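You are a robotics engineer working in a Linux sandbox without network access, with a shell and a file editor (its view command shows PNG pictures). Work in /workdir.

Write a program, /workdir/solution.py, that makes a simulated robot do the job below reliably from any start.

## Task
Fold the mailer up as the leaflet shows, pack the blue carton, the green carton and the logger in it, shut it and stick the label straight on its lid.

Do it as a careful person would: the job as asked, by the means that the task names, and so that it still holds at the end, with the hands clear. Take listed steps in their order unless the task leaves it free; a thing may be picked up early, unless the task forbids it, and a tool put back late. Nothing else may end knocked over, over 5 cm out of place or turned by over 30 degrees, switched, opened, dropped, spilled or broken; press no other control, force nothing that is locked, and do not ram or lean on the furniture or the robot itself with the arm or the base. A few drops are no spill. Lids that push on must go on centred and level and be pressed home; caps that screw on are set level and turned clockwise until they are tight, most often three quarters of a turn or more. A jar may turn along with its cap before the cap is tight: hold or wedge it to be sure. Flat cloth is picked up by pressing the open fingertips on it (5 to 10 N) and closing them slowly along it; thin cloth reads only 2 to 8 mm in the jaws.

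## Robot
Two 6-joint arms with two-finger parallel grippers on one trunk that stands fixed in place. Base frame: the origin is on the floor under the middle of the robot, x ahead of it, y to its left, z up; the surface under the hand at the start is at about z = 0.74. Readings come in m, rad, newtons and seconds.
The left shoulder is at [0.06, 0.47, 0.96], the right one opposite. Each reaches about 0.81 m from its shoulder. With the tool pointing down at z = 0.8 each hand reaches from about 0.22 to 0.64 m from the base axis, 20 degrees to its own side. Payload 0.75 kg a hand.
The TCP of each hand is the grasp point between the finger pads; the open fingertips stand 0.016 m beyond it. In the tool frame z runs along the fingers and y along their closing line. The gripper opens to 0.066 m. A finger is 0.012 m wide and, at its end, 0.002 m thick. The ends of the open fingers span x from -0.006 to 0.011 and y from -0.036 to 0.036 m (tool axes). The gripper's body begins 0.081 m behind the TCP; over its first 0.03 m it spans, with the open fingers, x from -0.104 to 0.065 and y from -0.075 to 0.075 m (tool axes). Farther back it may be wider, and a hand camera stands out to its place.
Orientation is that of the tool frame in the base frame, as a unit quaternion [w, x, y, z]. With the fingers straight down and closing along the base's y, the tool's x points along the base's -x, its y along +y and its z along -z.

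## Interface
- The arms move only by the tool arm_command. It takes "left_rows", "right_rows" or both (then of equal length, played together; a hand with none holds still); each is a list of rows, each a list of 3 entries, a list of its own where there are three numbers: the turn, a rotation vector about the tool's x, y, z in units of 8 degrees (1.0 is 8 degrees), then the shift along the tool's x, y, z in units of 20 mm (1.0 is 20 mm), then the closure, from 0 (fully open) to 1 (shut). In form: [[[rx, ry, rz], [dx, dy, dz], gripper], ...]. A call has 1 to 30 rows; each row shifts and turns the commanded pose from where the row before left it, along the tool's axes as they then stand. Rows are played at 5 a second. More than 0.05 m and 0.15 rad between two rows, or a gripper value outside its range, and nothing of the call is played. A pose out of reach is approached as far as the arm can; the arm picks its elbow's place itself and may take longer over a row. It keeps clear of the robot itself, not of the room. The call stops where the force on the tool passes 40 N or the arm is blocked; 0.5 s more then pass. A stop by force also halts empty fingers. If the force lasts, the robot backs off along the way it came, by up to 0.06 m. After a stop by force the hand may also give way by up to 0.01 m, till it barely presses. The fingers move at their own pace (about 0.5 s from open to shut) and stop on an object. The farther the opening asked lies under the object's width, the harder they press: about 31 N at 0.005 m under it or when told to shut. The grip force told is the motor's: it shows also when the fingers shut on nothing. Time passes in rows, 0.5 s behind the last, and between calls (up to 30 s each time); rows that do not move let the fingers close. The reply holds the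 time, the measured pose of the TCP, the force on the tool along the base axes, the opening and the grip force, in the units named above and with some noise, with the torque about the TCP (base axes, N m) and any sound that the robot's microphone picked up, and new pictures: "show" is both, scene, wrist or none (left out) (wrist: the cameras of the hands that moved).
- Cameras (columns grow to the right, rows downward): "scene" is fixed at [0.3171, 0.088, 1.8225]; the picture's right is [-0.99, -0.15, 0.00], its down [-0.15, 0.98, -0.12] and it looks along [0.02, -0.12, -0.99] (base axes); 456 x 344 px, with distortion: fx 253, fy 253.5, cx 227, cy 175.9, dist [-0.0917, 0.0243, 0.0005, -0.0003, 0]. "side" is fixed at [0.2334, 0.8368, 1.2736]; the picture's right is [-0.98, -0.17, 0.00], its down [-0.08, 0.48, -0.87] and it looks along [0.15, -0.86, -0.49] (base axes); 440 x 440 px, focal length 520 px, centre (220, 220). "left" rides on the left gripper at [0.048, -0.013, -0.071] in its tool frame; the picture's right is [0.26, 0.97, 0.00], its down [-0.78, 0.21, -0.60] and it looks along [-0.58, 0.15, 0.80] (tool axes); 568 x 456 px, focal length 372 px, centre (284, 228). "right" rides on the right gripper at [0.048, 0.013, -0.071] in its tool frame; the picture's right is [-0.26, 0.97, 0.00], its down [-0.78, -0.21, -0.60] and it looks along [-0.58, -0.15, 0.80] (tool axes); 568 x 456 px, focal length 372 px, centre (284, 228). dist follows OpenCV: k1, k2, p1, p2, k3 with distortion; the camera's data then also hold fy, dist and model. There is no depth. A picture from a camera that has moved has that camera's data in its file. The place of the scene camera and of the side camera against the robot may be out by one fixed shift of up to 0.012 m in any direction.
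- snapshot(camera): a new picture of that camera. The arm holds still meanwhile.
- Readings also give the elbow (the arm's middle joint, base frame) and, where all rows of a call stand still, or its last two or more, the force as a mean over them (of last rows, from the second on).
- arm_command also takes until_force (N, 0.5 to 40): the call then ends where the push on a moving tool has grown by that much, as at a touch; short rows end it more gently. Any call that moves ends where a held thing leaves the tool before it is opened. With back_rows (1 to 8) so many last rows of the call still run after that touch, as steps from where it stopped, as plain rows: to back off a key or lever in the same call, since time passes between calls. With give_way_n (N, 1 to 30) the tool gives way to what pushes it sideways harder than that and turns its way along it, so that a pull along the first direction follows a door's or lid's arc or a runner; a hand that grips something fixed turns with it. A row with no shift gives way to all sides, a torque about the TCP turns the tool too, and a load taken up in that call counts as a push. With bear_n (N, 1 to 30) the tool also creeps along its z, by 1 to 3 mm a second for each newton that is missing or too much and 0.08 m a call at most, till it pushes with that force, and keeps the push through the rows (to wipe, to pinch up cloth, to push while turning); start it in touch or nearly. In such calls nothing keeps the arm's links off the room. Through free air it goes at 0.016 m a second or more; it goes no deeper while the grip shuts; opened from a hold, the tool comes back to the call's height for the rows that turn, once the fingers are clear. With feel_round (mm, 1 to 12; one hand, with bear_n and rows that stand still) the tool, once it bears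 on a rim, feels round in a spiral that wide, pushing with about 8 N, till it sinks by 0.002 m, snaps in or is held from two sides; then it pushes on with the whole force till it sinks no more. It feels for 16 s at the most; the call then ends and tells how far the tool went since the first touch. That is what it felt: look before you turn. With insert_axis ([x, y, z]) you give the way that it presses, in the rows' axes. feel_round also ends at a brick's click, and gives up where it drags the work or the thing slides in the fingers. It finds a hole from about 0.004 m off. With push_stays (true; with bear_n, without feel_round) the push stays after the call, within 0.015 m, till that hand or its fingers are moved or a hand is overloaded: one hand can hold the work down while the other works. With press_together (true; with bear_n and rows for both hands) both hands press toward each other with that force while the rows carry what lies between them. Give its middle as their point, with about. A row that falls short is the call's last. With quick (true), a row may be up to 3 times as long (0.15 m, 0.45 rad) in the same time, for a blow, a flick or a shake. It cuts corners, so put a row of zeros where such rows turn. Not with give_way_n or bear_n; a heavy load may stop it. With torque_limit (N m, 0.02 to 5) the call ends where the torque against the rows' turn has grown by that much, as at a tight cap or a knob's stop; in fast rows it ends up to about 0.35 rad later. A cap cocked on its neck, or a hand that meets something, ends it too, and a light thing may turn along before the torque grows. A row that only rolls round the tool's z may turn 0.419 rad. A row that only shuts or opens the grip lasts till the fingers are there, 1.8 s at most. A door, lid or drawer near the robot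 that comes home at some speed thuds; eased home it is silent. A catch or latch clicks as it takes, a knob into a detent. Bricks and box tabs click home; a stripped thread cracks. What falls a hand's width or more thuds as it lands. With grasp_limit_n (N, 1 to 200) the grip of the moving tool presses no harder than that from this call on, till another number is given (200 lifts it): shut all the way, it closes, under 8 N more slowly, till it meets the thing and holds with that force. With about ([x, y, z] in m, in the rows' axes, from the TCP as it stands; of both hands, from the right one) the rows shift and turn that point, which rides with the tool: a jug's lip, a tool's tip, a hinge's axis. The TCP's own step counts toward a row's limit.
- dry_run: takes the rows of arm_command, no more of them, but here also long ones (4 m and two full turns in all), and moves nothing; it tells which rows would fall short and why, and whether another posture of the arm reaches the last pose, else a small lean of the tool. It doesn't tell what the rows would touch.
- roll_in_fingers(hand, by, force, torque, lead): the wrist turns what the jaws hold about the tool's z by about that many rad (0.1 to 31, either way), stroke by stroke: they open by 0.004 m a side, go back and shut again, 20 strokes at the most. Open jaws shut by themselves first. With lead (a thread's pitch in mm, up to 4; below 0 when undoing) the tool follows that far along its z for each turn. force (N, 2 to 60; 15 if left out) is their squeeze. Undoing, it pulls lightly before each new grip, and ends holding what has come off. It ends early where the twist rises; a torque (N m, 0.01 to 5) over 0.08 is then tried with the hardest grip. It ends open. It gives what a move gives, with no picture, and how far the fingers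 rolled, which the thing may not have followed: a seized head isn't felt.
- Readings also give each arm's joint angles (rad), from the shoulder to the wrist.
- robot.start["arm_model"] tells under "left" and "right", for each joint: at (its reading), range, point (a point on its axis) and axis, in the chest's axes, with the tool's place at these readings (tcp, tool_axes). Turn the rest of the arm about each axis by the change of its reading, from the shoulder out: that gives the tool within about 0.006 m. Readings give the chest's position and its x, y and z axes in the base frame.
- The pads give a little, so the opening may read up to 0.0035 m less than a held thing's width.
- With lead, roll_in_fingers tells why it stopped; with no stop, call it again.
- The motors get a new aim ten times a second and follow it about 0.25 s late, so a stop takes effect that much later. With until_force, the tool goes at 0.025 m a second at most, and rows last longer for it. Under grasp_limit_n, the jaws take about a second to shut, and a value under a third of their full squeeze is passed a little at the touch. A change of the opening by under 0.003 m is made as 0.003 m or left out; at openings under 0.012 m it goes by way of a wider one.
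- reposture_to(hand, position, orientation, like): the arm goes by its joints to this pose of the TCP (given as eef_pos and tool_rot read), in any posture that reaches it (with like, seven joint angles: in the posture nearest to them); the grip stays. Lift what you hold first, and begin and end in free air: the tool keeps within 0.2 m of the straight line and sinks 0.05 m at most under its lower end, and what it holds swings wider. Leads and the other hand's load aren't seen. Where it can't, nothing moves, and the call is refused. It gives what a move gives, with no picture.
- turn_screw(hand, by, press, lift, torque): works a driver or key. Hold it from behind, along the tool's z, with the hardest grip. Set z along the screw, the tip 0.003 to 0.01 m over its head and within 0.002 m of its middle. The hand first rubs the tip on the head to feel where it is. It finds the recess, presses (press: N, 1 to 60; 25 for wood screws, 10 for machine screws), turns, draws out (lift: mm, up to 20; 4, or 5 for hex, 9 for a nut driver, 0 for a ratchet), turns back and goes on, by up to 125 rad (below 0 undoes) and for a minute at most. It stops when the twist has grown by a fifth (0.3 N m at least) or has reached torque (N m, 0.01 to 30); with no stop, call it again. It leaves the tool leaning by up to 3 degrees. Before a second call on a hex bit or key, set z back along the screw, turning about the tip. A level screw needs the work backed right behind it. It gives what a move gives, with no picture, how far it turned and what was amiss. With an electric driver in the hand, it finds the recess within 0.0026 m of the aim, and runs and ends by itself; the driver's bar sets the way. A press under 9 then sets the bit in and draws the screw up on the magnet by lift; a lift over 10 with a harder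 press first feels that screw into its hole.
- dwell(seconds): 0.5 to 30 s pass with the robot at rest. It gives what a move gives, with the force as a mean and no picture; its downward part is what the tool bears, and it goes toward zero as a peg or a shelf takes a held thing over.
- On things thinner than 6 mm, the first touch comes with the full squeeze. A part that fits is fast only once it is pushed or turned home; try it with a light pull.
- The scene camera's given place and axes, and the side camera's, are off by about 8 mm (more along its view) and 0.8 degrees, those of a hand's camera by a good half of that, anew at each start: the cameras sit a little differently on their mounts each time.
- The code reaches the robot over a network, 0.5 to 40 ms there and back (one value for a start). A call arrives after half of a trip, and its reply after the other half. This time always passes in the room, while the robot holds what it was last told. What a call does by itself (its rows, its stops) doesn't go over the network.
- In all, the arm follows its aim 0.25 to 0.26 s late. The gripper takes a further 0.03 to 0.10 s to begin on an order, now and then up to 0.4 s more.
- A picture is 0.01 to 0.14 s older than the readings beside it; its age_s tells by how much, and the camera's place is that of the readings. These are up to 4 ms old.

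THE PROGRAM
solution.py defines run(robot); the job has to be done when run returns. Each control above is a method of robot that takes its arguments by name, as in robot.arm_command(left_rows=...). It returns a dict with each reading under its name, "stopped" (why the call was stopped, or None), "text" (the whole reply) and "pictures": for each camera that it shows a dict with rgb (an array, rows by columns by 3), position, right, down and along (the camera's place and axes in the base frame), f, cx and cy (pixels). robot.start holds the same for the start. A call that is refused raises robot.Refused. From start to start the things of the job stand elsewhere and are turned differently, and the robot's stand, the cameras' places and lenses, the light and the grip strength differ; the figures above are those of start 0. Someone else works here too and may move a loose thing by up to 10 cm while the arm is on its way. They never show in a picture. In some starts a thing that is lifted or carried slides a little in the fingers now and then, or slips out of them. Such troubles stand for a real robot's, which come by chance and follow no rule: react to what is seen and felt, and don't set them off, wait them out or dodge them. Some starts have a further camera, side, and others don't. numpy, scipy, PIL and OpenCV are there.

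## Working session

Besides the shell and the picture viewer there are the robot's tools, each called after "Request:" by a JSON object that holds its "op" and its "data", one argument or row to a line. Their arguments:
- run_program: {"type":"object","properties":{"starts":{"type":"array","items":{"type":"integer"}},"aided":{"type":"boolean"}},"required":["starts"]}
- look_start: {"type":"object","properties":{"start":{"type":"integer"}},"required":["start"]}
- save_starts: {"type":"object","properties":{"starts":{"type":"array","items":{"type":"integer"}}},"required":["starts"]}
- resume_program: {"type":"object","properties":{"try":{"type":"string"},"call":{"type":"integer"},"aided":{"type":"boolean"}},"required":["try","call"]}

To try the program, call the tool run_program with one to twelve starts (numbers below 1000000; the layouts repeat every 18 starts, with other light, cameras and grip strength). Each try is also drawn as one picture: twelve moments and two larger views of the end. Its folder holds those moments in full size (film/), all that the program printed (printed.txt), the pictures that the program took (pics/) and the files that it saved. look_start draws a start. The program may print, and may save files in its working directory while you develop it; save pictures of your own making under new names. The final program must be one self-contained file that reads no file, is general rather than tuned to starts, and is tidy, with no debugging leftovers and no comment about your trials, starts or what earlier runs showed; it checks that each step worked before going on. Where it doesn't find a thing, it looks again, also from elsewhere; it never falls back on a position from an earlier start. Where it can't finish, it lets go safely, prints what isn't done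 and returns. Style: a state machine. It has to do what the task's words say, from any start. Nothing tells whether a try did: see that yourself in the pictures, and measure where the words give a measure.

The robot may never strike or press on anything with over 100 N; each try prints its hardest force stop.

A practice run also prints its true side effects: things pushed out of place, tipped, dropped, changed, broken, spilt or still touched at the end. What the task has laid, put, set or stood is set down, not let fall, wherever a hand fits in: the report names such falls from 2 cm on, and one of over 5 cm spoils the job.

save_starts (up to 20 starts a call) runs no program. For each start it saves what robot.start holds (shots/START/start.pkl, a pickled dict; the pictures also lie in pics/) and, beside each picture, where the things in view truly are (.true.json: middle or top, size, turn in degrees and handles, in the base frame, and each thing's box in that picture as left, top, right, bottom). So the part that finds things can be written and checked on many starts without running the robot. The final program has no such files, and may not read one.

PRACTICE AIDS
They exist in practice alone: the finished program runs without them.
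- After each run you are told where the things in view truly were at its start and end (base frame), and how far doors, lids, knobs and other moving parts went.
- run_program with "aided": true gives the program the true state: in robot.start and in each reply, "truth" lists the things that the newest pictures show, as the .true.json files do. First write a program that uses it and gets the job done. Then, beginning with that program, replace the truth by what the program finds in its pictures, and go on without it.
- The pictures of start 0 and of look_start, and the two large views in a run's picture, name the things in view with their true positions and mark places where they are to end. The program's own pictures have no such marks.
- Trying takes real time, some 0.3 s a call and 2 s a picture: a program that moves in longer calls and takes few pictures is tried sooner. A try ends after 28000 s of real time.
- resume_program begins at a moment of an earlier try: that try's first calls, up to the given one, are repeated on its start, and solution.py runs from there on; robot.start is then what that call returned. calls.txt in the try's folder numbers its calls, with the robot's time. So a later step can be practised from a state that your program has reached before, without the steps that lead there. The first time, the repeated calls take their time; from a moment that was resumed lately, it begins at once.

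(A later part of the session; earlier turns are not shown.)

View /workdir/v/a.png

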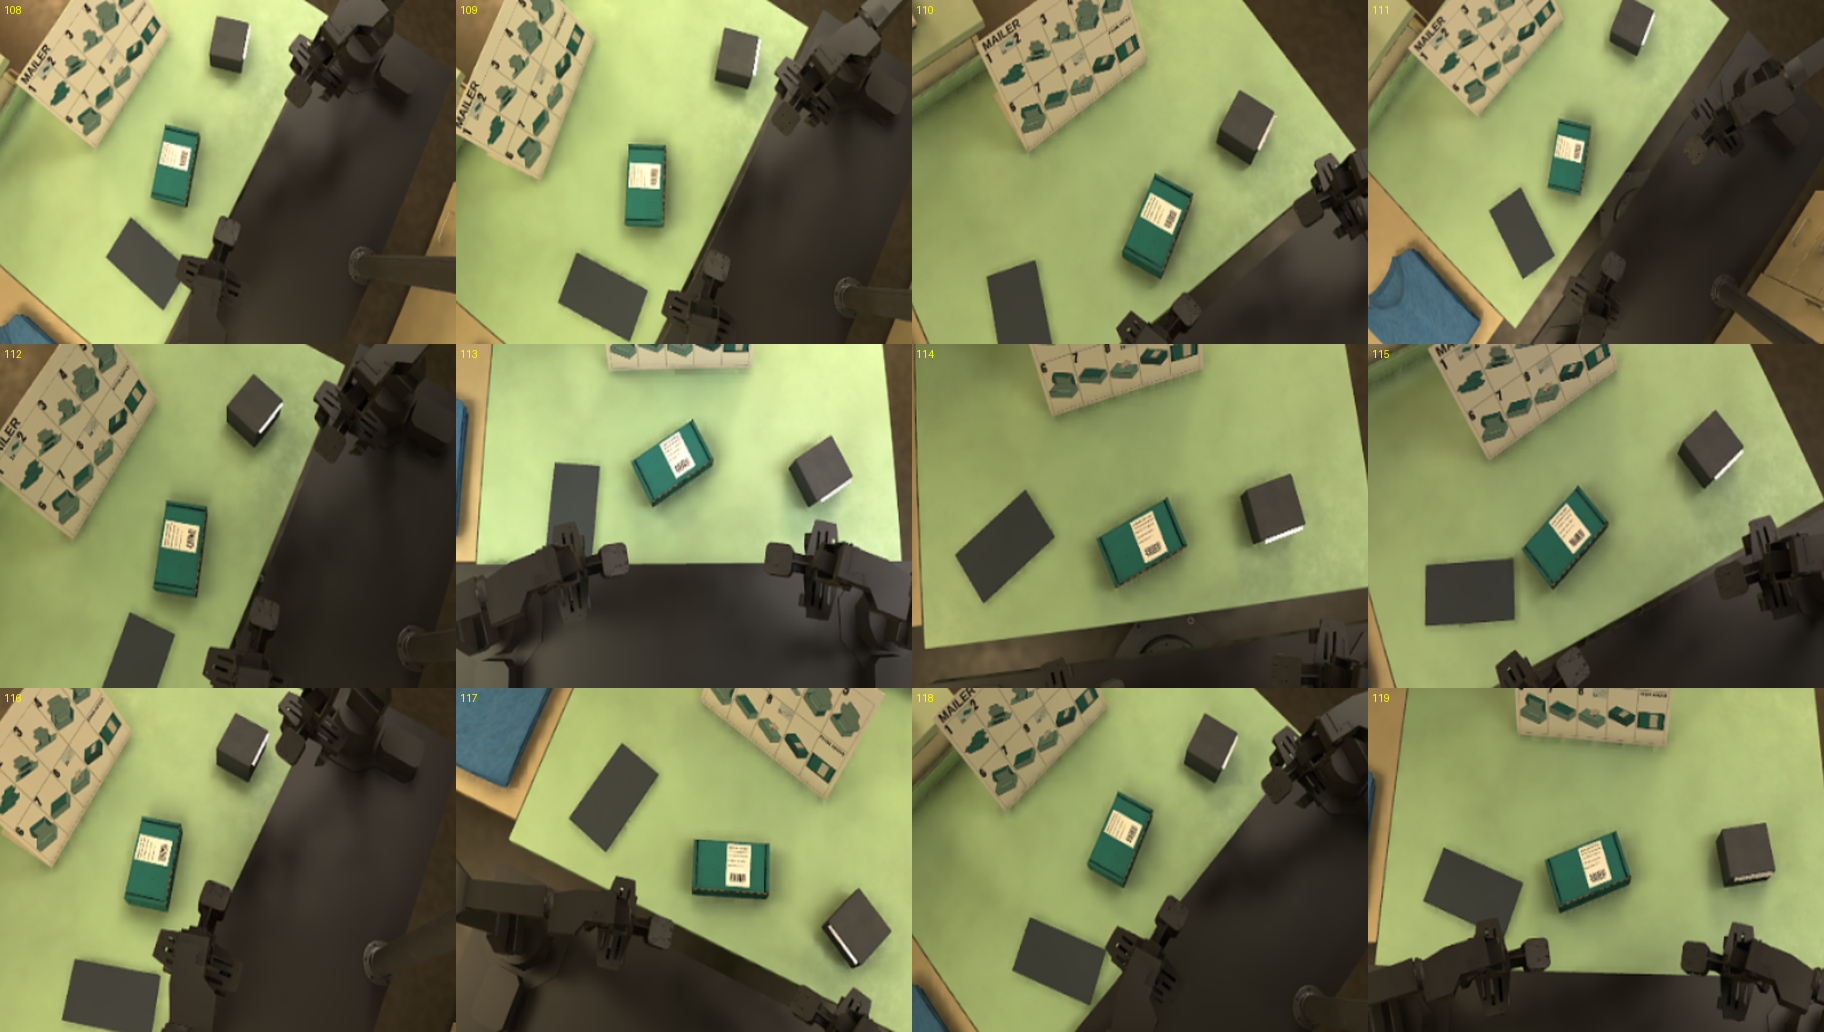

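```bash
cd /workdir; cat dev/p6_run.py dev/p7_main.py
```

```text
# ---------------------------------------------------------------- packing and labelling

BERTHS = {'blue carton': 1, 'green carton': -1, 'logger': 0}     # left, right and between them
LABEL_AT = (1.3, -20, 57)
STIFF, BITE = 30, 14     # the label's end that stays straight, and how much of it the pads take
STATIONS = ((0.38, 0.35), (0.3, 0.46), (0.5, 0.42), (0.48, 0.18), (0.3, 0.18))     # where a hand's camera searches its side


def relative(thing, to):
    return Thing((thing.p - to.p) @ to.R, to.R.T @ thing.R)


def absolute(thing, to):
    return Thing(to.p + to.R @ thing.p, to.R @ thing.R)


def carrying(held, p, R, opening=0.0):
    """The hand's pose that brings a held thing to a position, in millimetres, and an orientation."""
    R = R @ held.R.T
    return Pose(mm(*p) - R @ held.p, R, opening / 1000)


def item_grip(size):
    """Where an item sits in the hand that takes it by its long sides, leaning back."""
    depth = 9 if size[2] < 19 else 11 if size[2] < 25 else 13
    return relative(Thing(np.zeros(3), np.eye(3)), reach_to('left', (0, 0, size[2] / 2 - depth), (0, 15, 180)))


def label_tool(pitch, turn):
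    """The hand's orientation to the label, with its pads pitched down and its fingers turned in the pads' plane."""
    pads = rot(Y, pitch)
    return frame(pads @ rot(Z, turn) @ X, -pads @ Z)


def pinch_label(label, pitch, turn, opening, back=0, up=0, ahead=0):
    """The hand astride the label's free end, its pads pitched down; as it closes, the lower pad rises and bends the end up."""
    pads, R = rot(Y, pitch), label_tool(pitch, turn)
    gap = max(opening - 2, 0)
    below = np.clip((pads @ [BITE, 0, gap])[2] - 1, 0, 7)
    c, s = cos_sin(max(0, pitch - np.degrees(np.arctan2(gap, BITE))))
    tip = mm(STIFF * (1 - c) - LABEL[0] / 2 + ahead, 0, STIFF * s - below + up) + pads @ mm(BITE, 0, 0)
    return Pose(label.p + label.R @ (tip - R @ mm(2.3, opening / 2, TIP * 1000 + back)), label.R @ R, opening / 1000)


class Packing(Folding):
    """The acts that fill and label the mailer."""

    def __init__(self, robot):
        super().__init__(robot)
        self.things, self.sizes = {}, dict(ITEMS, label=LABEL)
        self.grip = self.label_at = None

    def aim_camera(self, hand, target, distance, tilt):
        arm = self.arms[hand]
        R = reach_to(hand, (0, 0, 0), tilt).R
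        p = target - R @ (arm.mount[0] @ unit([0, -0.2, 1]) * distance + arm.mount[1])
        return Pose(arm.raised(p, R, 0.86), R, OPEN)

    def watch(self, hand, at, distance):
        """A pose in the mailer's frame from which the hand's camera looks at a point from the side."""
        R = reach_to(hand, at, (28, -16, 92)).R
        mount = self.arms[hand].mount
        return Pose(mm(*at) - R @ (mount[0] @ unit([0, -0.25, 1]) * distance + mount[1]), R, OPEN)

    def spot(self, name, picture):
        """Note where the label or an item lies, if the picture shows it."""
        found = find_label(picture) if name == 'label' else find_item(picture, name)
        if found:
            self.things[name], self.sizes[name] = found
        return bool(found)

    def search(self, name, hand):
        """Look for a thing where it was last seen, then all over this hand's side of the table, then over the other."""
        stations = [(hand, self.things[name].p)] if name in self.things else []
        stations += [(side, np.array([x, SIDE[side] * y, TABLE + 0.04])) for side in (hand, OTHER[hand]) for x, y in STATIONS]
        for side, target in stations:
            self.fly({side: self.aim_camera(side, target, 0.33, (-5, 0, 65)), OTHER[side]: aside(OTHER[side])})
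            if self.spot(name, self.look(side)):
                return
        raise Trouble(f'the {name} is nowhere to be seen')

    def cramped(self, pose):
        """By how much a hand comes too near the robot's stand."""
        return 0.008 - self.room.gap(hand_points(pose.opening) @ pose.R.T + pose.p, False).min()

    def nudge(self, name, by):
        """Put two fingertips behind an item and push it so many millimetres away from the robot's stand."""
        hand, item, size = 'left', self.things[name], np.array(self.sizes[name])
        behind = np.min((size[:2] / 2 + 12) / np.maximum(np.abs(item.R[0, :2]), 0.01))
        start = placed(reach_to(hand, (-behind, 0, BOARD[2] + 7), (0, -22, 0), 20), (*item.p[:2], 0))
        self.fly({hand: shifted(start, 30, 0, 100)})
        self.drive({hand: [shifted(start, 20, 0, 60), shifted(start, 0, 0, 26), start,
                           shifted(start, by + 7, 0, 0), shifted(start, by, 0, 0), shifted(start, by, 0, 70)]}, step=0.005)
        self.things[name] = item._replace(p=item.p + mm(by, 0, 0))

    def lower(self, hand, pose):
        """Straight down to a pose under the hand; to any other, over everything and with the other hand drawn back."""
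        p, R = self.arms[hand].aimed()
        if np.linalg.norm((pose.p - p)[:2]) < 0.02 and np.linalg.norm(pose.R - R) < 0.3:
            self.drive({hand: [pose]}, step=0.012)
        else:
            self.fly({hand: pose, OTHER[hand]: aside(OTHER[hand])})

    def stays(self, name, hand):
        """Whether a hand's camera, or failing that a search, shows a thing to lie where it lay."""
        before = self.things[name]
        if not self.spot(name, self.look(hand)):
            self.search(name, hand)
        change = relative(self.things[name], before)
        return np.linalg.norm(change.p) < 0.012 and abs(change.R[1, 0]) < 0.2

    def hindered(self, hand, lag):
        """Whether the hand has stayed so many millimetres above where it was sent."""
        return self.rehearsed is None and self.arms[hand].pose()[0][2] > self.arms[hand].aimed()[0][2] + lag / 1000

    def fetch(self, name):
        """Come down over an item, seeing on the way that it lies where it was expected, then grip it and lift it."""
        hand = 'left'

        def grips(lift, opening):
            item = self.things[name]
            return [carrying(item_grip(self.sizes[name]), 1000 * item.p + lift * Z, item.R @ rot(Z, half), opening) for half in (0, 180)]

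        def grip(lift, opening):
            return min(grips(lift, opening), key=lambda pose: np.linalg.norm(pose.R - chosen.R))

        def in_place(lift):
            self.lower(hand, grip(lift, 66))
            return self.stays(name, hand)

        for _ in range(6):
            chosen = min(grips(0, 60), key=lambda pose: max(0, self.arms[hand].strain(pose.p, pose.R)) + 20 * max(0, self.cramped(pose)))
            if in_place(85):
                lack = next((by for by in range(0, 80, 4) if self.cramped(shifted(grip(0, 60), by, 0, 0)) <= 0), 80)
                if lack:
                    self.nudge(name, lack + 6)
                elif in_place(28):
                    break
        else:
            raise Setback(f'the {name} cannot be gripped where it lies')
        width = self.sizes[name][1]
        self.lower(hand, grip(22, width + 18))
        for lift in (8, 4, 0):
            self.drive({hand: [grip(lift, width + 18)]}, step=0.004, touching=True, rest=1)
            if self.hindered(hand, 3):
                raise Setback(f'a finger has come down on the {name}')
        self.drive({hand: [grip(0, 0)]}, touching=True, rest=3)
        self.gauge(hand, width - 5, width + 2, f'the {name} is not between the fingers')
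        self.loads[hand] = grip(0, width)
        self.drive({hand: [grip(30, 0)]}, step=0.01)

    def sight_held(self, hand, name, held, camera, shifts, turns):
        """Where a carried thing sits in the hand."""
        tool, near = Thing(*self.arms[hand].pose()), camera == hand
        size = np.subtract(self.sizes[name], 1.3 * near)     # from so near, rounded edges make it look smaller
        thing, share = fit_box([self.look(camera)], name, size, absolute(held, tool), shifts, turns, (70, 40) * near + (24, 14, 8, 5, 3))
        if share < 0.3:
            self.put_back()
            raise Setback(f'the {name} is not seen to sit in the fingers')
        return relative(thing, tool)

    def pack(self, name):
        """Carry an item over and lower it to the floor; by a side wall the hand leans in, to keep its finger off the wall."""
        hand, side = 'left', BERTHS[name]
        if self.rehearsed is None and hand not in self.loads:
            self.fetch(name)
        _, width, height = self.sizes[name]
        held, R = item_grip(self.sizes[name]), rot(X, 12 * side)

        def at(lift, opening=0, u=1):
            return carrying(held, np.array([u, 33 * side or -2.5, CARD * 1000 + lift]) + R @ [0, side * width / 2, height / 2], R, opening)

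        self.hover({hand: at(95, u=-20), 'right': self.watch('right', (0, -20, 40), 0.38)})
        self.go(hand, [at(72)], step=0.012)
        self.gauge(hand, width - 5, width + 2, f'the {name} has slipped out of the fingers')
        if self.rehearsed is None:
            held = self.sight_held(hand, name, held, hand, (10, 1, 4), (0.5, 6, 1))
        self.go(hand, [at(66), at(36)], step=0.008)
        for lift in (22, 10, 0):
            self.work(hand, [at(lift)], step=0.003, rest=1)
            if self.hindered(hand, 6):
                lift += 5
                break
        self.work(hand, [at(lift), at(lift, width + 6)], rest=3)
        if self.rehearsed is None:
            del self.loads[hand]
        self.go(hand, [at(lift + 25, width + 6)], step=0.008)
        self.go(hand, [at(60, width + 6, -4), at(105, width + 6, -22)])

    def label_grip(self):
        """The flattest pitch of the pads, and their turn, with which the hand gets at the label."""
        def cost(grip):
            poses = [pinch_label(self.things['label'], *grip, *row) for row in rows]
            gap = min(self.room.gap(hand_points(pose.opening) @ pose.R.T + pose.p, False).min() for pose in poses)
            strain = self.arms['right'].strain(np.array([pose.p for pose in poses]), np.array([pose.R for pose in poses])).max()
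            return max(0.4, (0.014 - gap) / 0.01, strain) + grip[0] / 60 + abs(grip[1]) / 150

        rows = [(66, 30, up) for up in (45, 28, 12, 0)] + [(66,), (34,), (22,)] + [(0, 0, up) for up in range(0, 106, 21)]
        return min(((pitch, turn) for pitch in range(52, 73, 2) for turn in range(-30, 31, 5)), key=cost)

    def peel_label(self):
        """Pinch the label's free end and draw it off the feeder."""
        hand, ahead = 'right', (-1.5, 0.5, -3.5, 2, -1.5)[self.attempt]

        def pinch(opening, back=0, up=0):
            return pinch_label(self.things['label'], *self.grip, opening, back, up, ahead)

        def in_place(up):
            self.lower(hand, pinch(66, 30, up))
            return self.stays('label', hand)

        for _ in range(4):
            self.grip = self.label_grip()
            if in_place(45) and in_place(12):
                break
        else:
            raise Setback('the label does not stay where it is seen')
        self.lower(hand, pinch(66, 30, 12))
        self.drive({hand: [pinch(66, 30), pinch(66)]}, step=0.006)
        self.drive({hand: [pinch(opening) for opening in (*range(62, 5, -4), 0)]}, touching=True, rest=4)
        if self.arms[hand].width > 0.004:
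            self.drive({hand: [pinch(opening) for opening in (22, 34, 66)] + [pinch(66, 30), pinch(66, 30, 45)]}, step=0.008, touching=True)
            raise Setback("the label's end has not come flat between the pads")
        self.loads[hand] = pinch(0)
        self.drive({hand: [pinch(0, 0, up) for up in (10, 25, 50, 105)]}, step=0.006, touching=True)

    def stick_label(self):
        """Set the label's far edge on the lid, lay the rest down, and draw the finger out from under it."""
        hand, other, pitch = 'right', 'left', 48
        (u, v, z), half, limp = LABEL_AT, LABEL[0] / 2, LABEL[0] - STIFF
        if self.rehearsed is None and hand not in self.loads:
            self.peel_label()
        tool = label_tool(pitch, self.grip[1])
        hanging = tool.T @ rot(Y, pitch + 5)
        held = Thing(mm(2.3, 0, TIP * 1000) + hanging @ mm(half - BITE, 0, 0), hanging)

        def edge(lift, ahead=0, opening=0):
            slope = rot(Y, np.degrees(np.arcsin(-(tool @ held.R)[2, 0])))
            at = np.array([u + half + ahead, v, z + lift]) - half * slope @ X - opening / 2 * tool[:, 1]
            return carrying(held, at, slope, opening)

        def laid(height, back=0, opening=0):
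            c, s = cos_sin(pitch + 6)
            return edge(height - limp * s, limp * c - np.sqrt((limp - 0.6) ** 2 - height ** 2) - back, opening)

        def press(lift):
            return reach_to(other, (u + 28, v, z + 1 + lift), (42, -18 + min(0, self.grip[1]) / 4, 60), 0)

        self.hover({hand: edge(30), other: self.watch(other, (u + 20, v, z + 15), 0.27)})
        for lift in (12, 5):
            if self.rehearsed is None:
                held = self.sight_held(hand, 'label', held, other, (6, 3, 1.5), (1.5, 2, 3))
            self.go(hand, [edge(lift)], step=0.006)
        self.work(hand, [edge(0)] + [laid(height) for height in (42, 34, 25, 16, 8, 1)], step=0.002)
        if self.rehearsed is None:
            del self.loads[hand]
        self.go(other, [press(60)])
        self.hold(other, press(0), 8)
        self.work(hand, [laid(1, 0, 14)], rest=2)
        self.work(hand, [laid(0, 28, 14)], step=0.003)
        self.go(hand, [shifted(laid(0, 33, 14), 0, 0, 50)])
        self.release()

    def smooth_label(self, hand):
        """Press the label down all over."""
        u, v, _ = self.label_at

        def dab(across, opening, lift, force=0):
            at = (u, SIDE[hand] * (v + across), LABEL_AT[2] + 1.5 + lift)
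            return reach_to(hand, at, (22, 0, 90), opening, 0, (0, 0, -force))

        self.hover({hand: dab(0, 12, 60)})
        for across, opening in ((0, 12), (0, 64), (-19, 64), (-19, 12), (19, 12), (19, 64)):
            self.go(hand, [dab(across, opening, 8)], rest=1)
            self.work(hand, [dab(across, opening, *row) for row in ((0, 0), (0, 7), (0, 7), (0, 0), (8, 0))], step=0.004)
        self.go(hand, [dab(19, 64, 60)])
        self.smoothed = self.rehearsed is None

    def put_back(self):
        """Set whatever a hand carries down where it was taken."""
        for hand, pose in list(self.loads.items()):
            self.fly({hand: shifted(pose, 0, 0, 60)})
            self.drive({hand: [shifted(pose, 0, 0, 2)._replace(opening=0.0)]}, step=0.006, touching=True)
            opened = shifted(pose, 0, 0, 2)._replace(opening=pose.opening + 0.016)
            del self.loads[hand]
            self.drive({hand: [opened] * 3 + [shifted(opened, 0, 0, 70)]}, step=0.012, touching=True)


# ---------------------------------------------------------------- the job

State = namedtuple('State', 'name acts done outcomes tries later audible', defaults=[[{}], 4, None, False])
SURVEY = ((60, 90, 0.30, (0, 0, 0)), (30, 110, 0.24, (10, -20, -35)), (70, 60, 0.30, (18, -8, 80)),
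          (40, 60, 0.25, (45, -25, 0)), (20, 100, 0.24, (5, -20, 115)))


class Job(Packing):
    """The states of the job, and the looking that tells whether each is reached."""

    def __init__(self, robot):
        super().__init__(robot)
        self.pictures, self.smoothed = [], False

    def find_blank(self):
        """Look for the flat blank from above, with the hands drawn back, or else spread wide."""
        for goal in (aside, lambda hand: shifted(aside(hand), 100, 300 * SIDE[hand], 0)):
            self.fly({hand: goal(hand) for hand in HANDS})
            picture = self.look('scene')
            place, score = find_flat_blank(picture)
            if score > 0.5:
                return place, picture
        raise Setback('the flat mailer is not to be seen')

    def calibrate_on_blank(self):
        """Calibrate the arms and the cameras on pictures of the blank, and return these."""
        place, picture = self.find_blank()
        pictures = [picture] + [self.look(name) for name in self.fixed if name != 'scene']
        for hand in HANDS:
            for u, v, distance, tilt in SURVEY:
                target = placed(reach_to(hand, (u, v, -16), (0, 0, 0)), place).p
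                self.fly({hand: self.aim_camera(hand, target, distance + 0.02 * self.attempt, tilt)})
                pictures.append(self.look(hand))
            self.fly({hand: aside(hand)})
        if apart(place, self.find_blank()[0]) > 0.012:
            raise Setback('the mailer has moved')
        self.place = calibrate(self, pictures, place)
        self.pictures = pictures + [dict(prepare(self.robot.start['pictures'][name]), name=name) for name in self.fixed]
        for picture in self.pictures:
            picture['pose'] = self.fixed.get(picture['name']) or self.arms[picture['name']].camera(picture['q'])

    def survey(self):
        """Find the mailer, the items and the label, and map what stands on the table."""
        if self.place is None:
            self.calibrate_on_blank()
        for name in (*ITEMS, 'label'):
            self.search(name, 'right' if name == 'label' else 'left')
        self.room = Room(self.arms, find_taken(self.pictures, self.things['green carton']), self.things['label'])
        self.grip = self.label_grip()

    def inspect(self, outcomes=({},)):
        """Measure the mailer's place and creases; where the pictures do not bear the result out, look again from elsewhere."""
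        for distance, tilt in ((0.36, (11, 5, 65)), (0.44, (0, 0, 40)), (0.42, (5, -8, 100))):
            targets = {hand: reach_to(hand, (20, 70 if self.angles[hand + ' outer'] < 60 else 25, 20), (0, 0, 0)) for hand in HANDS}
            self.fly({hand: self.aim_camera(hand, placed(targets[hand], self.place).p, distance, tilt) for hand in HANDS})
            self.pictures = [self.look(name) for name in (*HANDS, 'scene')]
            place, angles, wrong = find_mailer(self.pictures, self.place, self.angles, outcomes)
            moved, self.place = apart(place, self.place), place
            if wrong < 0.2 and moved < 0.05:
                self.angles = angles
                return
        raise Trouble('the mailer does not look as it should')

    def confirm(self, hands):
        """Whether the mailer seems to lie where it was last seen."""
        pictures = [self.look(name) for name in (*hands, 'scene')[:2]]
        place, _, poses = fit_mailer(pictures, self.place, self.angles, [], (20, 12, 6, 3))
        return apart(place, self.place) < 0.006 and mismatch(pictures, poses, self.angles) < 0.3

    def end_walls(self, hand):
        """The angles of the front and the back wall, as one hand sees them while the other holds them."""
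        self.fly({hand: self.aim_camera(hand, origin(self.place) + mm(0, 0, 20), 0.36, (11, 5, 65))})
        pictures = [self.look(hand), self.look('scene')]
        poses = [seen_from(self.place, picture['pose']) for picture in pictures]
        guesses = [{**self.angles, 'front': a, 'back': b} for a in range(72, 93, 4) for b in range(72, 93, 4)]
        guess = max(guesses, key=partial(likeness, pictures, poses))
        angles = fit_mailer(pictures, self.place, guess, loose_creases(guess), (12, 6, 3, 3))[1]
        return np.array([angles['front'], angles['back']])

    def edge_height(self, name):
        R, t = panel_poses(self.angles)[name]
        return 1000 * (BLANK[name][3] @ R.T + t)[:, 2].max() - CARD * 500

    def packed(self, name):
        return not self.loads and shows_inside(self.pictures[:2], self.place, name)

    def labelled(self):
        """Whether the label lies on the lid, straight and within its edges."""
        mailer = Thing(origin(self.place), rot(Z, self.place[2]))
        label, share = fit_box(self.pictures[:2], 'label', LABEL, absolute(Thing(mm(*LABEL_AT), np.eye(3)), mailer), (10, 10, 1), (0, 0, 6))
        label = relative(label, mailer)
        self.label_at = 1000 * label.p
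        return share > 0.45 and abs(label.R[1, 0]) < 0.14 and abs(label.p[0]) < 0.015

    def states(self):
        def bend(title, acts, name, least, expected):
            """The more often a crease has been worked, the less is asked of it."""
            outcomes = [{name: angle} for angle in (expected, *range(0, 118 if expected > 78 else 93, 6))]
            return State(title, acts, lambda: self.angles[name] >= least - 2 * self.attempt, outcomes)

        def pry(title, acts, name):
            return bend(title, acts, name, 0, 15)._replace(done=lambda: self.edge_height(name) >= (11 if name == 'front' else 7), tries=7)

        def either(act, *arguments):
            return [partial(act, *arguments, hand) for hand in HANDS]

        def roll(hand, first):
            upright = {'front': 88, 'back': 86, hand + ' outer': 90, hand + ' top': 84, hand + ' inner': 96,
                       **{f'{side} {wall} ear': 84 if first and side != hand else 90 for side in HANDS for wall in ('front', 'back')}}
            sprung = [{hand + ' outer': a, hand + ' top': b, hand + ' inner': b + 14} for a in range(30, 91, 10) for b in range(0, 64, 7)]
            return [State(f'roll the {hand} inner wall in', [partial(self.roll_side, hand)], partial(self.rolled, hand),
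                          [upright] + sprung, 6, audible=True),
                    State(f'lock the {hand} side wall', [partial(self.lock_side, hand)], lambda: self.clicks >= 2 or self.attempt > 2)]

        bent = [{'tuck': 52, 'lid': -10}] + [{'lid': a, 'tuck': b} for a in range(-24, 25, 8) for b in range(10, 91, 10)]
        shut = [{'lid': 90, 'tuck': 88, 'left wing': 89, 'right wing': 89}]
        shut += [{'lid': a, 'tuck': b} for a in range(-20, 76, 7) for b in (40, 55, 70, 85)]
        return [
            State('survey the table', [self.survey], lambda: self.room is not None),
            *(pry(f'pry the {hand} side flap', [partial(self.pry, (0, 210.6), (0, 1), 36, 10, 18, 0, hand)], hand + ' inner') for hand in HANDS),
            pry('pry the front wall', either(self.pry, (-108.8, 75), (-1, 0), 38, 10, 18, 0), 'front'),
            bend('raise the front wall', either(self.raise_front), 'front', 68, 76),
            pry('pry the tuck flap', either(self.pry, (263, 40), (1, 0), 25, 11, 24, 3), 'tuck'),
            bend('raise the back wall', either(self.raise_back), 'back', 68, 77),
            *(bend(f'fold the {hand} {wall} ear in', [partial(self.fold_ear, wall, hand)], f'{hand} {wall} ear', 70, 79)
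              for hand in HANDS for wall in ('back', 'front')),
            *(bend(f'raise the {hand} side wall', [partial(self.raise_side, hand)], hand + ' outer', 28, 43) for hand in HANDS[::-1]),
            *roll('left', True), *roll('right', False),
            *(State(f'pack the {name}', [partial(self.pack, name)], partial(self.packed, name), tries=5) for name in ITEMS),
            *(bend(f'fold the {hand} wing in', [partial(self.fold_wing, hand)], hand + ' wing', 76, 85) for hand in HANDS),
            bend('bend the tuck flap', either(self.fold_tuck), 'tuck', 42, 52)._replace(outcomes=bent),
            State('shut the lid', either(self.shut_lid), lambda: self.angles['lid'] > 85, shut, 7, self.stick_label),
            State('stick the label on', [self.stick_label], self.labelled, tries=5),
            State('smooth the label', either(self.smooth_label), lambda: self.labelled() and self.smoothed, tries=2)]

    def achieve(self, state):
        """Act and look, till the state's goal is seen to hold."""
        self.attempt = 0
        while not state.done():
            if self.attempt == state.tries:
                raise Trouble(f'it did not work in {state.tries} attempts')
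            if self.attempt:
                print(f'{state.name}: attempt {self.attempt + 1}')
            outcomes = [{}, *state.outcomes]
            try:
                (self.bring(state.acts, state.later) if self.room else state.acts[0])()
                outcomes = state.outcomes
            except Setback as setback:
                print(f'{state.name}: {setback}')
                self.back_off()
            if self.room:
                self.inspect(state.outcomes[:1] if state.audible and self.clicks else outcomes)
            self.attempt += 1

    def work_through(self):
        """Go through the states in order; return the names of those that are not done."""
        states = self.states()
        for k, state in enumerate(states):
            try:
                self.achieve(state)
            except Exception as trouble:
                print(f'could not {state.name}: {trouble}')
                return [state.name for state in states[k:]]
        return []

    def finish(self):
        """Let go of everything and draw the hands back."""
        for step in (self.back_off, self.put_back, lambda: self.fly({hand: aside(hand) for hand in HANDS})):
            try:
                step()
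            except Setback as trouble:
                print(f'while drawing back: {trouble}')


def run(robot):
    job = Job(robot)
    undone = job.work_through()
    job.finish()
    print('not done: ' + '; '.join(undone) if undone else 'the mailer is folded, packed, shut and labelled')
```

```bash
cd /workdir; sed -n 1,329p dev/p5_job.py
```

```text
# ---------------------------------------------------------------- handling

class Hands(Body):
    """Moves in the mailer's frame, one hand holding it down; they can be rehearsed to choose its place."""

    def __init__(self, robot):
        super().__init__(robot)
        self.place = self.room = self.holder = self.rehearsed = None
        self.attempt = 0
        self.angles = {name: 0.0 for name in BLANK if name != 'floor'}

    def rolled(self, hand):
        return rolled(self.angles, hand)

    def rehearse(self, act):
        self.rehearsed = []
        act()
        poses, self.rehearsed, self.holder = self.rehearsed, None, None
        return poses

    def drive(self, ways, **options):
        if not self.move(ways, **options):
            raise Setback('a move was stopped')

    def go(self, hand, way, counter=0.7, **options):
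        """Take a hand through poses in the mailer's frame, while the holding hand pushes back."""
        if self.rehearsed is not None:
            self.rehearsed += [(hand, pose) for pose in way]
            return
        ways = {hand: way}
        if self.holder and self.holder[0] != hand:
            other, held = self.holder
            if any(pose.push[:2].any() for pose in way) or self.arms[other].push[:2].any():
                ways[other] = [held._replace(push=held.push - counter * pose.push * [1, 1, 0]) for pose in way]
        self.drive({name: [placed(pose, self.place) for pose in poses] for name, poses in ways.items()}, **options)

    def work(self, hand, way, step=0.006, **options):
        self.go(hand, way, touching=True, step=step, **options)

    def fly(self, goals):
        """Over everything on the table to poses in the base frame."""
        height = max(0.92, TABLE + folded(self.angles)[:, 2].max() + 0.05)
        for _ in range(2):
            if self.travel({hand: goal._replace(opening=0.0) if hand in self.loads else goal for hand, goal in goals.items()}, height):
                return
            if self.holder:
                break
            self.back_off()
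        raise Setback('the way is blocked')

    def approach(self, goals):
        if self.rehearsed is None:
            self.fly({hand: placed(goal, self.place) for hand, goal in goals.items()})
        else:
            self.rehearsed += goals.items()

    def hover(self, goals):
        """To poses over the mailer, and a last look at it from there."""
        def arrive():
            self.fly({hand: placed(goals[hand], self.place) if hand in goals else aside(hand) for hand in HANDS})

        if self.rehearsed is not None:
            self.rehearsed += goals.items()
            return
        arrive()
        if not self.confirm(goals):
            before = self.place
            self.inspect()
            if apart(before, self.place) > 0.012:
                raise Setback('the mailer has moved')
            arrive()

    def hold(self, hand, pose, force=16):
        self.go(hand, [shifted(pose, 0, 0, 11)])
        pressing = pose._replace(push=pose.push - force * Z)
        self.work(hand, [shifted(pose, 0, 0, 0), pressing], step=0.004)
        self.keep(hand, pressing)

    def keep(self, hand, pressing):
        self.holder = (hand, pressing)
        self.arms[hand].planted = self.rehearsed is None

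    def release(self):
        (hand, held), self.holder = self.holder, None
        self.arms[hand].planted = False
        clear = shifted(held, 0, 0, 12)
        self.work(hand, [shifted(held, 0, 0, 0), clear, clear._replace(p=clear.p - 0.07 * clear.R[:, 2])], step=0.025)

    def wait(self, seconds=6):
        """A bent crease takes its set within a few seconds."""
        if self.rehearsed is None:
            self.take(self.robot.dwell(seconds=seconds))

    def fingertip(self, hand, finger=0):
        """Where a fingertip is, in the terms of reach_to."""
        arm = self.arms[hand]
        p, R = arm.pose()
        tip = p + R @ mm(2.3, SIDE[hand] * finger * (arm.width * 500 + 1), TIP * 1000)
        return 1000 * (tip - origin(self.place)) @ rot(Z, self.place[2]) * [1, SIDE[hand], 1]

    def feel(self, hand, finger):
        return 0 if self.rehearsed is not None else self.fingertip(hand, finger)[2]

    def gauge(self, hand, low, high, trouble):
        """The opening in millimetres, which must lie within the bounds."""
        width = (low + high) / 2 if self.rehearsed is not None else self.arms[hand].width * 1000
        if not low <= width <= high:
            raise Setback(trouble)
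        return width

    def back_off(self):
        """Ease off, open empty jaws a little and draw both hands back along their fingers."""
        self.holder = None
        self.loads = {hand: pose for hand, pose in self.loads.items() if self.arms[hand].width > pose.opening - 0.008}
        ways = {}
        for hand, arm in self.arms.items():
            arm.planted = False
            p, R = arm.pose()
            eased = Pose(p, R, 0.0 if hand in self.loads else min(OPEN, arm.width + 0.012))
            clear = eased._replace(p=arm.raised(p - 0.04 * R[:, 2], R, p[2] + 0.07)) if p[2] < 0.95 else eased
            ways[hand] = [eased] * 3 + [clear]
        self.move(ways, touching=True, step=0.015, grasp_limit_n=200)

    def bring(self, acts, later=None):
        """Choose one of the acts, and move the mailer to where that is within reach and clear of the other things."""
        for _ in range(5):
            k, goal = self.room.choose([self.rehearse(act) for act in acts], self.place, self.angles,
                                       self.rehearse(later) if later else ())
            if goal is self.place or self.loads:
                break
            try:
                (self.drag if self.angles['front'] > 55 and self.angles['lid'] < 18 else self.slide)(goal)
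            except Setback as setback:
                print(f'moving the mailer: {setback}')
                self.back_off()
            self.inspect()
        return acts[k]

    def easiest(self, choices, goal):
        """Of several sets of poses, the one that fits best here and, as far as may be, at the goal."""
        return min(choices, key=lambda poses: max(0.2, *self.room.cost(list(poses.items()), [self.place, goal]) + [0.15, 0]))

    def slide(self, goal):
        """Press on the flat blank, or on the side walls beside the lowered lid, with both hands and slide the mailer."""
        shut = self.angles['front'] > 55
        spots = [(0, 91, 59)] if shut else [(u, v, 3.3) for u in (50, 80, 20, 110, 150) for v in (80, 100, 120) if u < 110 or v < 120]
        tilts = [(22, 5, 0), (22, -6, 0), (12, -6, 0)]
        if goal[0] > self.place[0] + 0.01:     # a finger that is pushed tip first digs in
            tilts = [(18, -18, 0), (20, -12, 0)] + tilts[::-1]
        poses = self.easiest([{hand: reach_to(hand, spot, tilt) for hand in HANDS} for tilt in tilts for spot in spots], goal)
        self.hover({hand: shifted(pose, 0, 0, 80) for hand, pose in poses.items()})
        start, force = self.place, 9

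        def at(hand, t, height=0, push=NO_PUSH):
            return placed(shifted(poses[hand], 0, 0, height), start + (goal - start) * t)._replace(push=push)

        self.drive({hand: [at(hand, 0, 11)] for hand in HANDS})
        self.drive({hand: [at(hand, 0), at(hand, 0, 0, -force * Z)] for hand in HANDS}, step=0.004, touching=True)
        ways = {hand: at(hand, 1).p - at(hand, 0).p for hand in HANDS}
        pulls = {hand: 0.5 * force * unit(way) for hand, way in ways.items()}
        length = max(map(np.linalg.norm, ways.values()))
        for t in np.minimum(1, np.r_[0.003, 0.007, np.arange(0.014, length + 0.02, 0.012)] / length):
            self.drive({hand: [at(hand, t, 0, pulls[hand] - force * Z)] for hand in HANDS}, step=0.005, touching=True)
            for hand, arm in self.arms.items():
                pull = (pulls[hand] + 0.5 * arm.burden()) * [1, 1, 0]
                pulls[hand] = pull * min(1, 0.9 * force / np.linalg.norm(pull))
        self.place = goal
        self.drive({hand: [at(hand, 1, 0, -force * Z), at(hand, 1), at(hand, 1, 70)] for hand in HANDS}, touching=True)

    def drag(self, goal):
        """Pinch the front wall and lead the mailer by it."""
        c, s = cos_sin(self.angles['front'])
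        low = 39 if all(map(self.rolled, HANDS)) else 33

        def grip(hand, out=0, opening=30, lift=0):
            at = (-54 - (low + out) * c, 45, 1.4 + (low + out) * s + lift)
            return reach_to(hand, at, (8, (90 - self.angles['front']) / 2, 90), opening)

        hand, = self.easiest([{hand: grip(hand)} for hand in HANDS], goal)
        self.hover({hand: grip(hand, 55)})
        self.go(hand, [grip(hand)], step=0.012)
        self.work(hand, [grip(hand, 0, 0)], rest=3)
        self.gauge(hand, 0.7, 6, 'the front wall is not between the fingers')
        self.drive({hand: [placed(grip(hand, 0, 0, 1.5), self.place + (goal - self.place) * t) for t in np.linspace(0, 1, 5)]},
                   step=0.01, rest=2)
        self.place = goal
        self.work(hand, [grip(hand, 0, 0), grip(hand)], rest=2)
        self.go(hand, [grip(hand, 60)])


def aside(hand):
    """Drawn back over the robot's own stand, out of the scene camera's way."""
    return placed(reach_to(hand, (145, 235, 250), (0, 0, 80), 66), (0, 0, 0))


def lid_point(lid, along, tuck=0, beyond=0, off=0):
    """(u, z) of a point on the lid, or beyond its far crease on the tuck flap, and off its outer face."""
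    c, s = cos_sin(lid)
    point = np.array([54 - along * s, 56.3 + along * c])
    c, s = cos_sin(lid + tuck)
    return point + beyond * np.array([-s, c]) + off * np.array([c, s])


UPRIGHT = np.array([88.5, 86.7])     # lower end walls block an inner wall with their ears, higher ones with their edges


class Folding(Hands):
    """The acts that fold the mailer."""

    def pry(self, edge, outward, top, squeeze, press, across, hand):
        """Plant one finger on the card, close the other on its edge and tip the hand, so that the panel stays raised."""
        spin, finger = (0, -1) if outward[1] else (90, -outward[0])
        at = (*(np.array(edge) - 61 * np.array(outward)), 2.5)

        def pose(lean, width=66, order=66, force=press, lift=0, across=0):
            return reach_to(hand, np.add(at, lift * Z), (lean * outward[1], -lean * outward[0], spin), width, finger,
                            (0, -across, -force))._replace(opening=order / 1000)

        self.hover({hand: pose(0, force=0, lift=75)})
        self.go(hand, [pose(5.5, force=0, lift=14)])
        self.work(hand, [pose(5.5, force=force, lift=3.7) for force in (0, 12)], step=0.004)
        table = self.feel(hand, -finger)
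        self.work(hand, [pose(5.5, force=0, lift=6), pose(0, force=0, lift=4), pose(0, force=0), pose(0, force=12)], step=0.004)
        skim = np.degrees((np.clip(self.feel(hand, finger) - table, 2, 3.4) - 0.35) / 61)     # the free fingertip just clears the table
        level = skim - 0.5
        self.work(hand, [pose(level), pose(level, 62.5, 62.5)], rest=1)
        level += np.clip(skim - np.degrees((self.feel(hand, finger) - self.feel(hand, -finger)) / 64.5), -0.5, 0.7)
        self.work(hand, [pose(level, 62.5, 62.5), pose(level, 60.5, 52)], rest=4, grasp_limit_n=squeeze + (0, -2, 2)[self.attempt % 3])
        width = self.gauge(hand, 55, 65, 'the finger missed the edge')
        way = [pose(level - t, width - 7 * (1 - cos_sin(t)[0]), 46, across=across) for t in (1, 2, 3, 4, 7, top / 2, top + self.attempt)]
        self.work(hand, way, turn=0.04, rest=15)
        eased = way[-1]._replace(push=way[-1].push / 2)
        opened = eased._replace(opening=OPEN)
        self.work(hand, [eased, opened], rest=1)
        self.work(hand, [shifted(opened, 0, 0, 0), shifted(opened, 0, 0, 70)], step=0.025, grasp_limit_n=200)

    def raise_front(self, hand):
        """Sweep the pried front wall up and past upright with a finger's pad."""
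        other, start = OTHER[hand], np.clip(self.angles['front'], 12, 70)
        holder = reach_to(other, (20, 58, 3), (0, 0, 0), 66)

        def pad(u, z, push=(0, 0, 0)):
            return reach_to(hand, (u, 70, z), (25, 7, 90), 66, -1, push)

        def on_edge(angle):
            c, s = cos_sin(angle)
            return pad(-51 - 54.8 * c, 7 + 54.8 * max(0, s - 0.34) * (0.9 if angle < 50 else 0.8), (5, 0, 2 * (angle > 25)))

        def on_face(angle):
            c, s = cos_sin(angle)
            return pad(-54 - 40 * c - 1.4 * s, 1.4 + 40 * s - 1.4 * c + 3 * (angle > 100), (3 * s, 0, 3 * c))

        self.hover({hand: pad(-118, 90), other: shifted(holder, 0, 0, 100)})
        self.hold(other, holder)
        self.go(hand, [pad(-118, 40), pad(-116, 7)])
        self.work(hand, [shifted(on_edge(start), 0, 0, 0)] + [on_edge(a) for a in (start, 32, 42, 55) if a >= start], step=0.004)
        self.work(hand, [on_face(a) for a in (70, 80, 90, 100, 110, 118, 125, 131, 137)])
        self.wait()
        self.go(hand, [pad(-54, 45), pad(-78, 45), pad(-82, 100)])
        self.release()

    def raise_back(self, hand):
        """Carry the lid over by the side edge of its tuck flap; the back wall goes with it."""
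        other, start = OTHER[hand], self.angles['back']

        def edge(angle, out=0, push=0):
            radius, v, lean, swing = (np.interp(angle, (0, 8, 25, 60, 90, 120, 142), row) for row in (
                (186, 186, 184, 182, 176, 170, 165), (74, 66, 54, 52, 52, 52, 52),
                (42, 50, 62, 62, 58, 45, 35), (0, 0, 0, -8, -15, -18, -20)))
            c, s = cos_sin(angle)
            return reach_to(hand, (54 + radius * c, v + out, 1.4 + radius * s), (lean, 0, 0, swing), 66, 1, (0, -push, 0))

        def sweep(*angles):
            self.work(hand, [edge(a, push=np.interp(a, (8, 30), (2, 0))) for a in angles], step=0.015)

        def under(v, z, push=(0, 0, 0)):
            return reach_to(hand, (240, v, z), (42, 0, 0), 66, 1, push)

        beside = reach_to(other, (-10, 185, 3), (10, 0, -90), 66)
        if start < 25:
            floor = reach_to(other, (-5, 30, 3), (15, 0, -90), 30)
            self.hover({hand: under(92, 90), other: shifted(floor, 0, 0, 110)})
            self.hold(other, floor)
            self.go(hand, [under(92, 10)])
            self.work(hand, [under(90, 2), under(90, 1, (0, 0, -3))], step=0.002)
            z = np.clip(self.feel(hand, 1), -1.5, 4) + 1
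            self.work(hand, [under(90, z), under(74, z), under(74, z, (0, -2, 0))], step=0.004)
            sweep(4, 8, 16, 25, 36, 48, 60, 70, 78)
            self.wait(4)
            sweep(66, 54, 42, 30)
            self.release()
            self.go(other, [shifted(floor, 0, 20 * SIDE[other], 110), shifted(beside, 0, 0, 110)])
        else:
            self.hover({hand: shifted(edge(start - 12, 110), 0, 0, 40), other: shifted(beside, 0, 0, 110)})
            self.go(hand, [edge(start - 12, 70), edge(start - 12)])
        self.hold(other, beside)
        sweep(*(a for a in (40, 50, 60, 70, 80, 90, 100, 110, 120, 130, 141) if a > start - 12))
        self.wait()
        sweep(130, 118, 106, 94, 82, 70, 64)
        self.go(hand, [shifted(edge(64, 138), 0, 0, 20)])
        self.release()

    def fold_ear(self, wall, hand):
        """Push an ear round past its place with a fingertip."""
        back = wall == 'back'
        sign, other = (1 if back else -1), OTHER[hand]
        c, s = cos_sin(self.angles[wall])
        inward, hinge = np.array([-sign * s, 0, c]), np.array([sign * (54 + 24 * c), 92.4, 1.4 + 24 * s])

        def finger(angle, out=0, up=0):
            c, s = cos_sin(angle)
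            at = hinge + np.interp(angle, (0, 90, 150), (41, 38, 34)) * (c * Y + s * inward) + \
                np.interp(angle, (0, 90), (2, 6)) * (s * Y - c * inward) + [0, out, up]
            if not back:
                return reach_to(hand, at, (10, np.interp(angle, (0, 60), (-6, 0)), 90), 0, 1)
            tilt = (np.interp(angle, (25, 60, 90), (30, 16, 12)), np.interp(angle, (0, 30, 60, 100), (0, 4, 12, 17)), 90)
            return reach_to(hand, at, tilt, np.interp(angle, (40, 90), (66, 30)), 1)

        first, peak = (-22, 136) if back else (-50, 132)
        holder = reach_to(other, (-7, 112, 3), (0, 19, 0), 66)
        self.hover({other: shifted(holder, 0, 0, 110), hand: finger(first, 45 if back else 10, 90)})
        self.hold(other, holder)
        self.go(hand, [finger(first, 45, 15), finger(first, 20)] if back else [finger(first, 10)])
        peak += 5 * self.attempt
        self.work(hand, [finger(a) for a in (*range(first, 30, 13), *range(30, peak - 3, 8), peak)], step=0.012)
        self.wait()
        self.work(hand, [finger(a) for a in (120, 105, 90, 75, 58)], step=0.012)
        self.go(hand, [finger(58, 30, 45), finger(58, 35, 80)])
        self.release()
```

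```bash
cd /workdir; head -5 runs/124_start108/calls.txt | cut -c1-250; grep -n "" runs/124_start108/calls.txt | sed -n 380,470p | cut -c1-130; cat runs/124_start108/printed.txt; cat dev/show2.py | head -30
```

```text
1 4.2 s arm_command
2 4.2 s snapshot
3 4.3 s snapshot
4 8.5 s arm_command
5 8.5 s snapshot
380:380 708.8 s arm_command
381:381 708.9 s snapshot
382:382 708.9 s snapshot
383:383 708.9 s snapshot
384:384 713.6 s arm_command
385:385 713.6 s snapshot
386:386 713.7 s snapshot
387:387 715.2 s arm_command
388:388 716.8 s arm_command
389:389 719.5 s arm_command
390:390 721.0 s arm_command
391:391 722.1 s arm_command
392:392 727.0 s arm_command
393:393 727.1 s snapshot
394:394 727.1 s snapshot
395:395 727.1 s snapshot
396:396 730.7 s arm_command
397:397 730.7 s snapshot
398:398 730.7 s snapshot
399:399 731.9 s arm_command
400:400 734.0 s arm_command
401:401 735.1 s arm_command
402:402 737.7 s arm_command
403:403 743.5 s arm_command
404:404 745.4 s arm_command
405:405 747.7 s arm_command
406:406 750.1 s arm_command
407:407 754.2 s arm_command
408:408 756.5 s arm_command
409:409 760.7 s arm_command
410:410 760.7 s snapshot
411:411 760.7 s snapshot
412:412 760.7 s snapshot
413:413 766.2 s arm_command
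414:414 766.2 s snapshot
415:415 766.2 s snapshot
416:416 767.8 s arm_command
417:417 769.3 s arm_command
418:418 771.3 s arm_command
419:419 772.8 s arm_command
420:420 773.9 s arm_command
421:421 778.8 s arm_command
422:422 778.9 s snapshot
423:423 778.9 s snapshot
424:424 778.9 s snapshot
425:425 784.0 s arm_command
426:426 784.0 s snapshot
427:427 789.9 s arm_command
428:428 795.5 s arm_command
429:429 798.0 s arm_command
430:430 802.9 s arm_command
431:431 802.9 s snapshot
432:432 803.0 s snapshot
433:433 803.0 s snapshot
434:434 809.7 s arm_command
435:435 809.7 s snapshot
436:436 811.3 s arm_command
437:437 811.4 s snapshot
438:438 812.7 s arm_command
439:439 814.2 s arm_command
440:440 815.1 s arm_command
441:441 816.0 s arm_command
442:442 817.5 s arm_command
443:443 818.6 s arm_command
444:444 825.2 s arm_command
445:445 830.2 s arm_command
446:446 830.2 s snapshot
447:447 830.2 s snapshot
448:448 831.4 s arm_command
449:449 831.4 s snapshot
450:450 832.9 s arm_command
451:451 834.6 s arm_command
452:452 836.1 s arm_command
453:453 837.7 s arm_command
454:454 839.2 s arm_command
455:455 840.5 s arm_command
456:456 841.8 s arm_command
457:457 848.0 s arm_command
458:458 848.0 s snapshot
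459:459 848.0 s snapshot
460:460 848.0 s snapshot
461:461 853.2 s arm_command
462:462 853.2 s snapshot
463:463 854.8 s arm_command
464:464 854.8 s snapshot
465:465 856.1 s arm_command
466:466 857.6 s arm_command
467:467 858.6 s arm_command
468:468 860.7 s arm_command
469:469 865.6 s arm_command
470:470 865.6 s snapshot
pry the tuck flap: attempt 2
pack the blue carton: a move was stopped
pack the blue carton: attempt 2
pack the green carton: a finger has come down on the green carton
pack the green carton: attempt 2
the mailer is folded, packed, shut and labelled
from vz import *
import sys
ims=[]
for a in sys.argv[1:]:
    if '_' in a: run=a; continue
    f=glob.glob(f'/workdir/runs/{run}/pics/{int(a):03d}_*.png')[0]; im=canvas(picture(f),1,1.8)
    im=np.ascontiguousarray(im[::-1,::-1]); cv2.putText(im,run[-3:]+' '+f.split('/')[-1][:-4],(5,20),0,0.7,(255,255,0),2); ims.append(im)
sheet(ims,4,390)
```

```bash
cd /workdir; ls runs/124_start108/pics | sed -n 1,400p | tr '\n' ' ' | cut -c1500-2600
```

```text
ene.json 161_scene.png 163_left.json 163_left.png 164_scene.json 164_scene.png 171_left.json 171_left.png 172_right.json 172_right.png 173_scene.json 173_scene.png 175_left.json 175_left.png 176_scene.json 176_scene.png 187_left.json 187_left.png 188_right.json 188_right.png 189_scene.json 189_scene.png 191_left.json 191_left.png 192_scene.json 192_scene.png 203_left.json 203_left.png 204_right.json 204_right.png 205_scene.json 205_scene.png 207_left.json 207_left.png 208_scene.json 208_scene.png 215_left.json 215_left.png 216_right.json 216_right.png 217_scene.json 217_scene.png 219_left.json 219_left.png 220_right.json 220_right.png 242_left.json 242_left.png 243_right.json 243_right.png 244_scene.json 244_scene.png 246_left.json 246_left.png 247_scene.json 247_scene.png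 254_left.json 254_left.png 255_right.json 255_right.png 256_scene.json 256_scene.png 258_right.json 258_right.png 259_left.json 259_left.png 270_left.json 270_left.png 271_right.json 271_right.png 272_scene.json 272_scene.png 274_right.json 274_right.png 275_left.json 275_left.png 286_left.json 286_left.png 287_righ
```

```bash
cd /workdir; ls runs/124_start108/pics | grep png | awk -F_ '$1>415 && $1<500' | tr '\n' ' '; python3 dev/show2.py 124_start108 426 432 435 437 462 464 470 472 2>&1 | tail -2
```

```text
416_left.png 417_right.png 418_scene.png 420_left.png 421_scene.png 428_left.png 429_right.png 430_scene.png 432_left.png 433_right.png 445_left.png 446_right.png 447_scene.png 449_left.png 450_scene.png 457_left.png 458_right.png 459_scene.png 461_left.png 466_left.png 467_right.png 468_scene.png 470_left.png 472_left.png 481_left.png 482_right.png 484_left.png 494_left.png 495_right.png 496_scene.png 498_left.png       ~~~~~~~~~~~~~~~~~~~~~~~~~~~~~~~~~~~~~~~~~~~~~~~~~~~~~~~~~^^^
IndexError: list index out of range
```

```bash
cd /workdir; ls runs/124_start108/pics | grep png | awk -F_ '$1>=498 && $1<525' | tr '\n' ' '; python3 dev/show2.py 124_start108 461 466 470 472 498 500 506 510 2>&1 | tail -2
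```

```text
498_left.png 500_left.png 506_left.png 507_right.png 508_scene.png 510_left.png 512_left.png 520_left.png 521_right.png 523_left.png 
```

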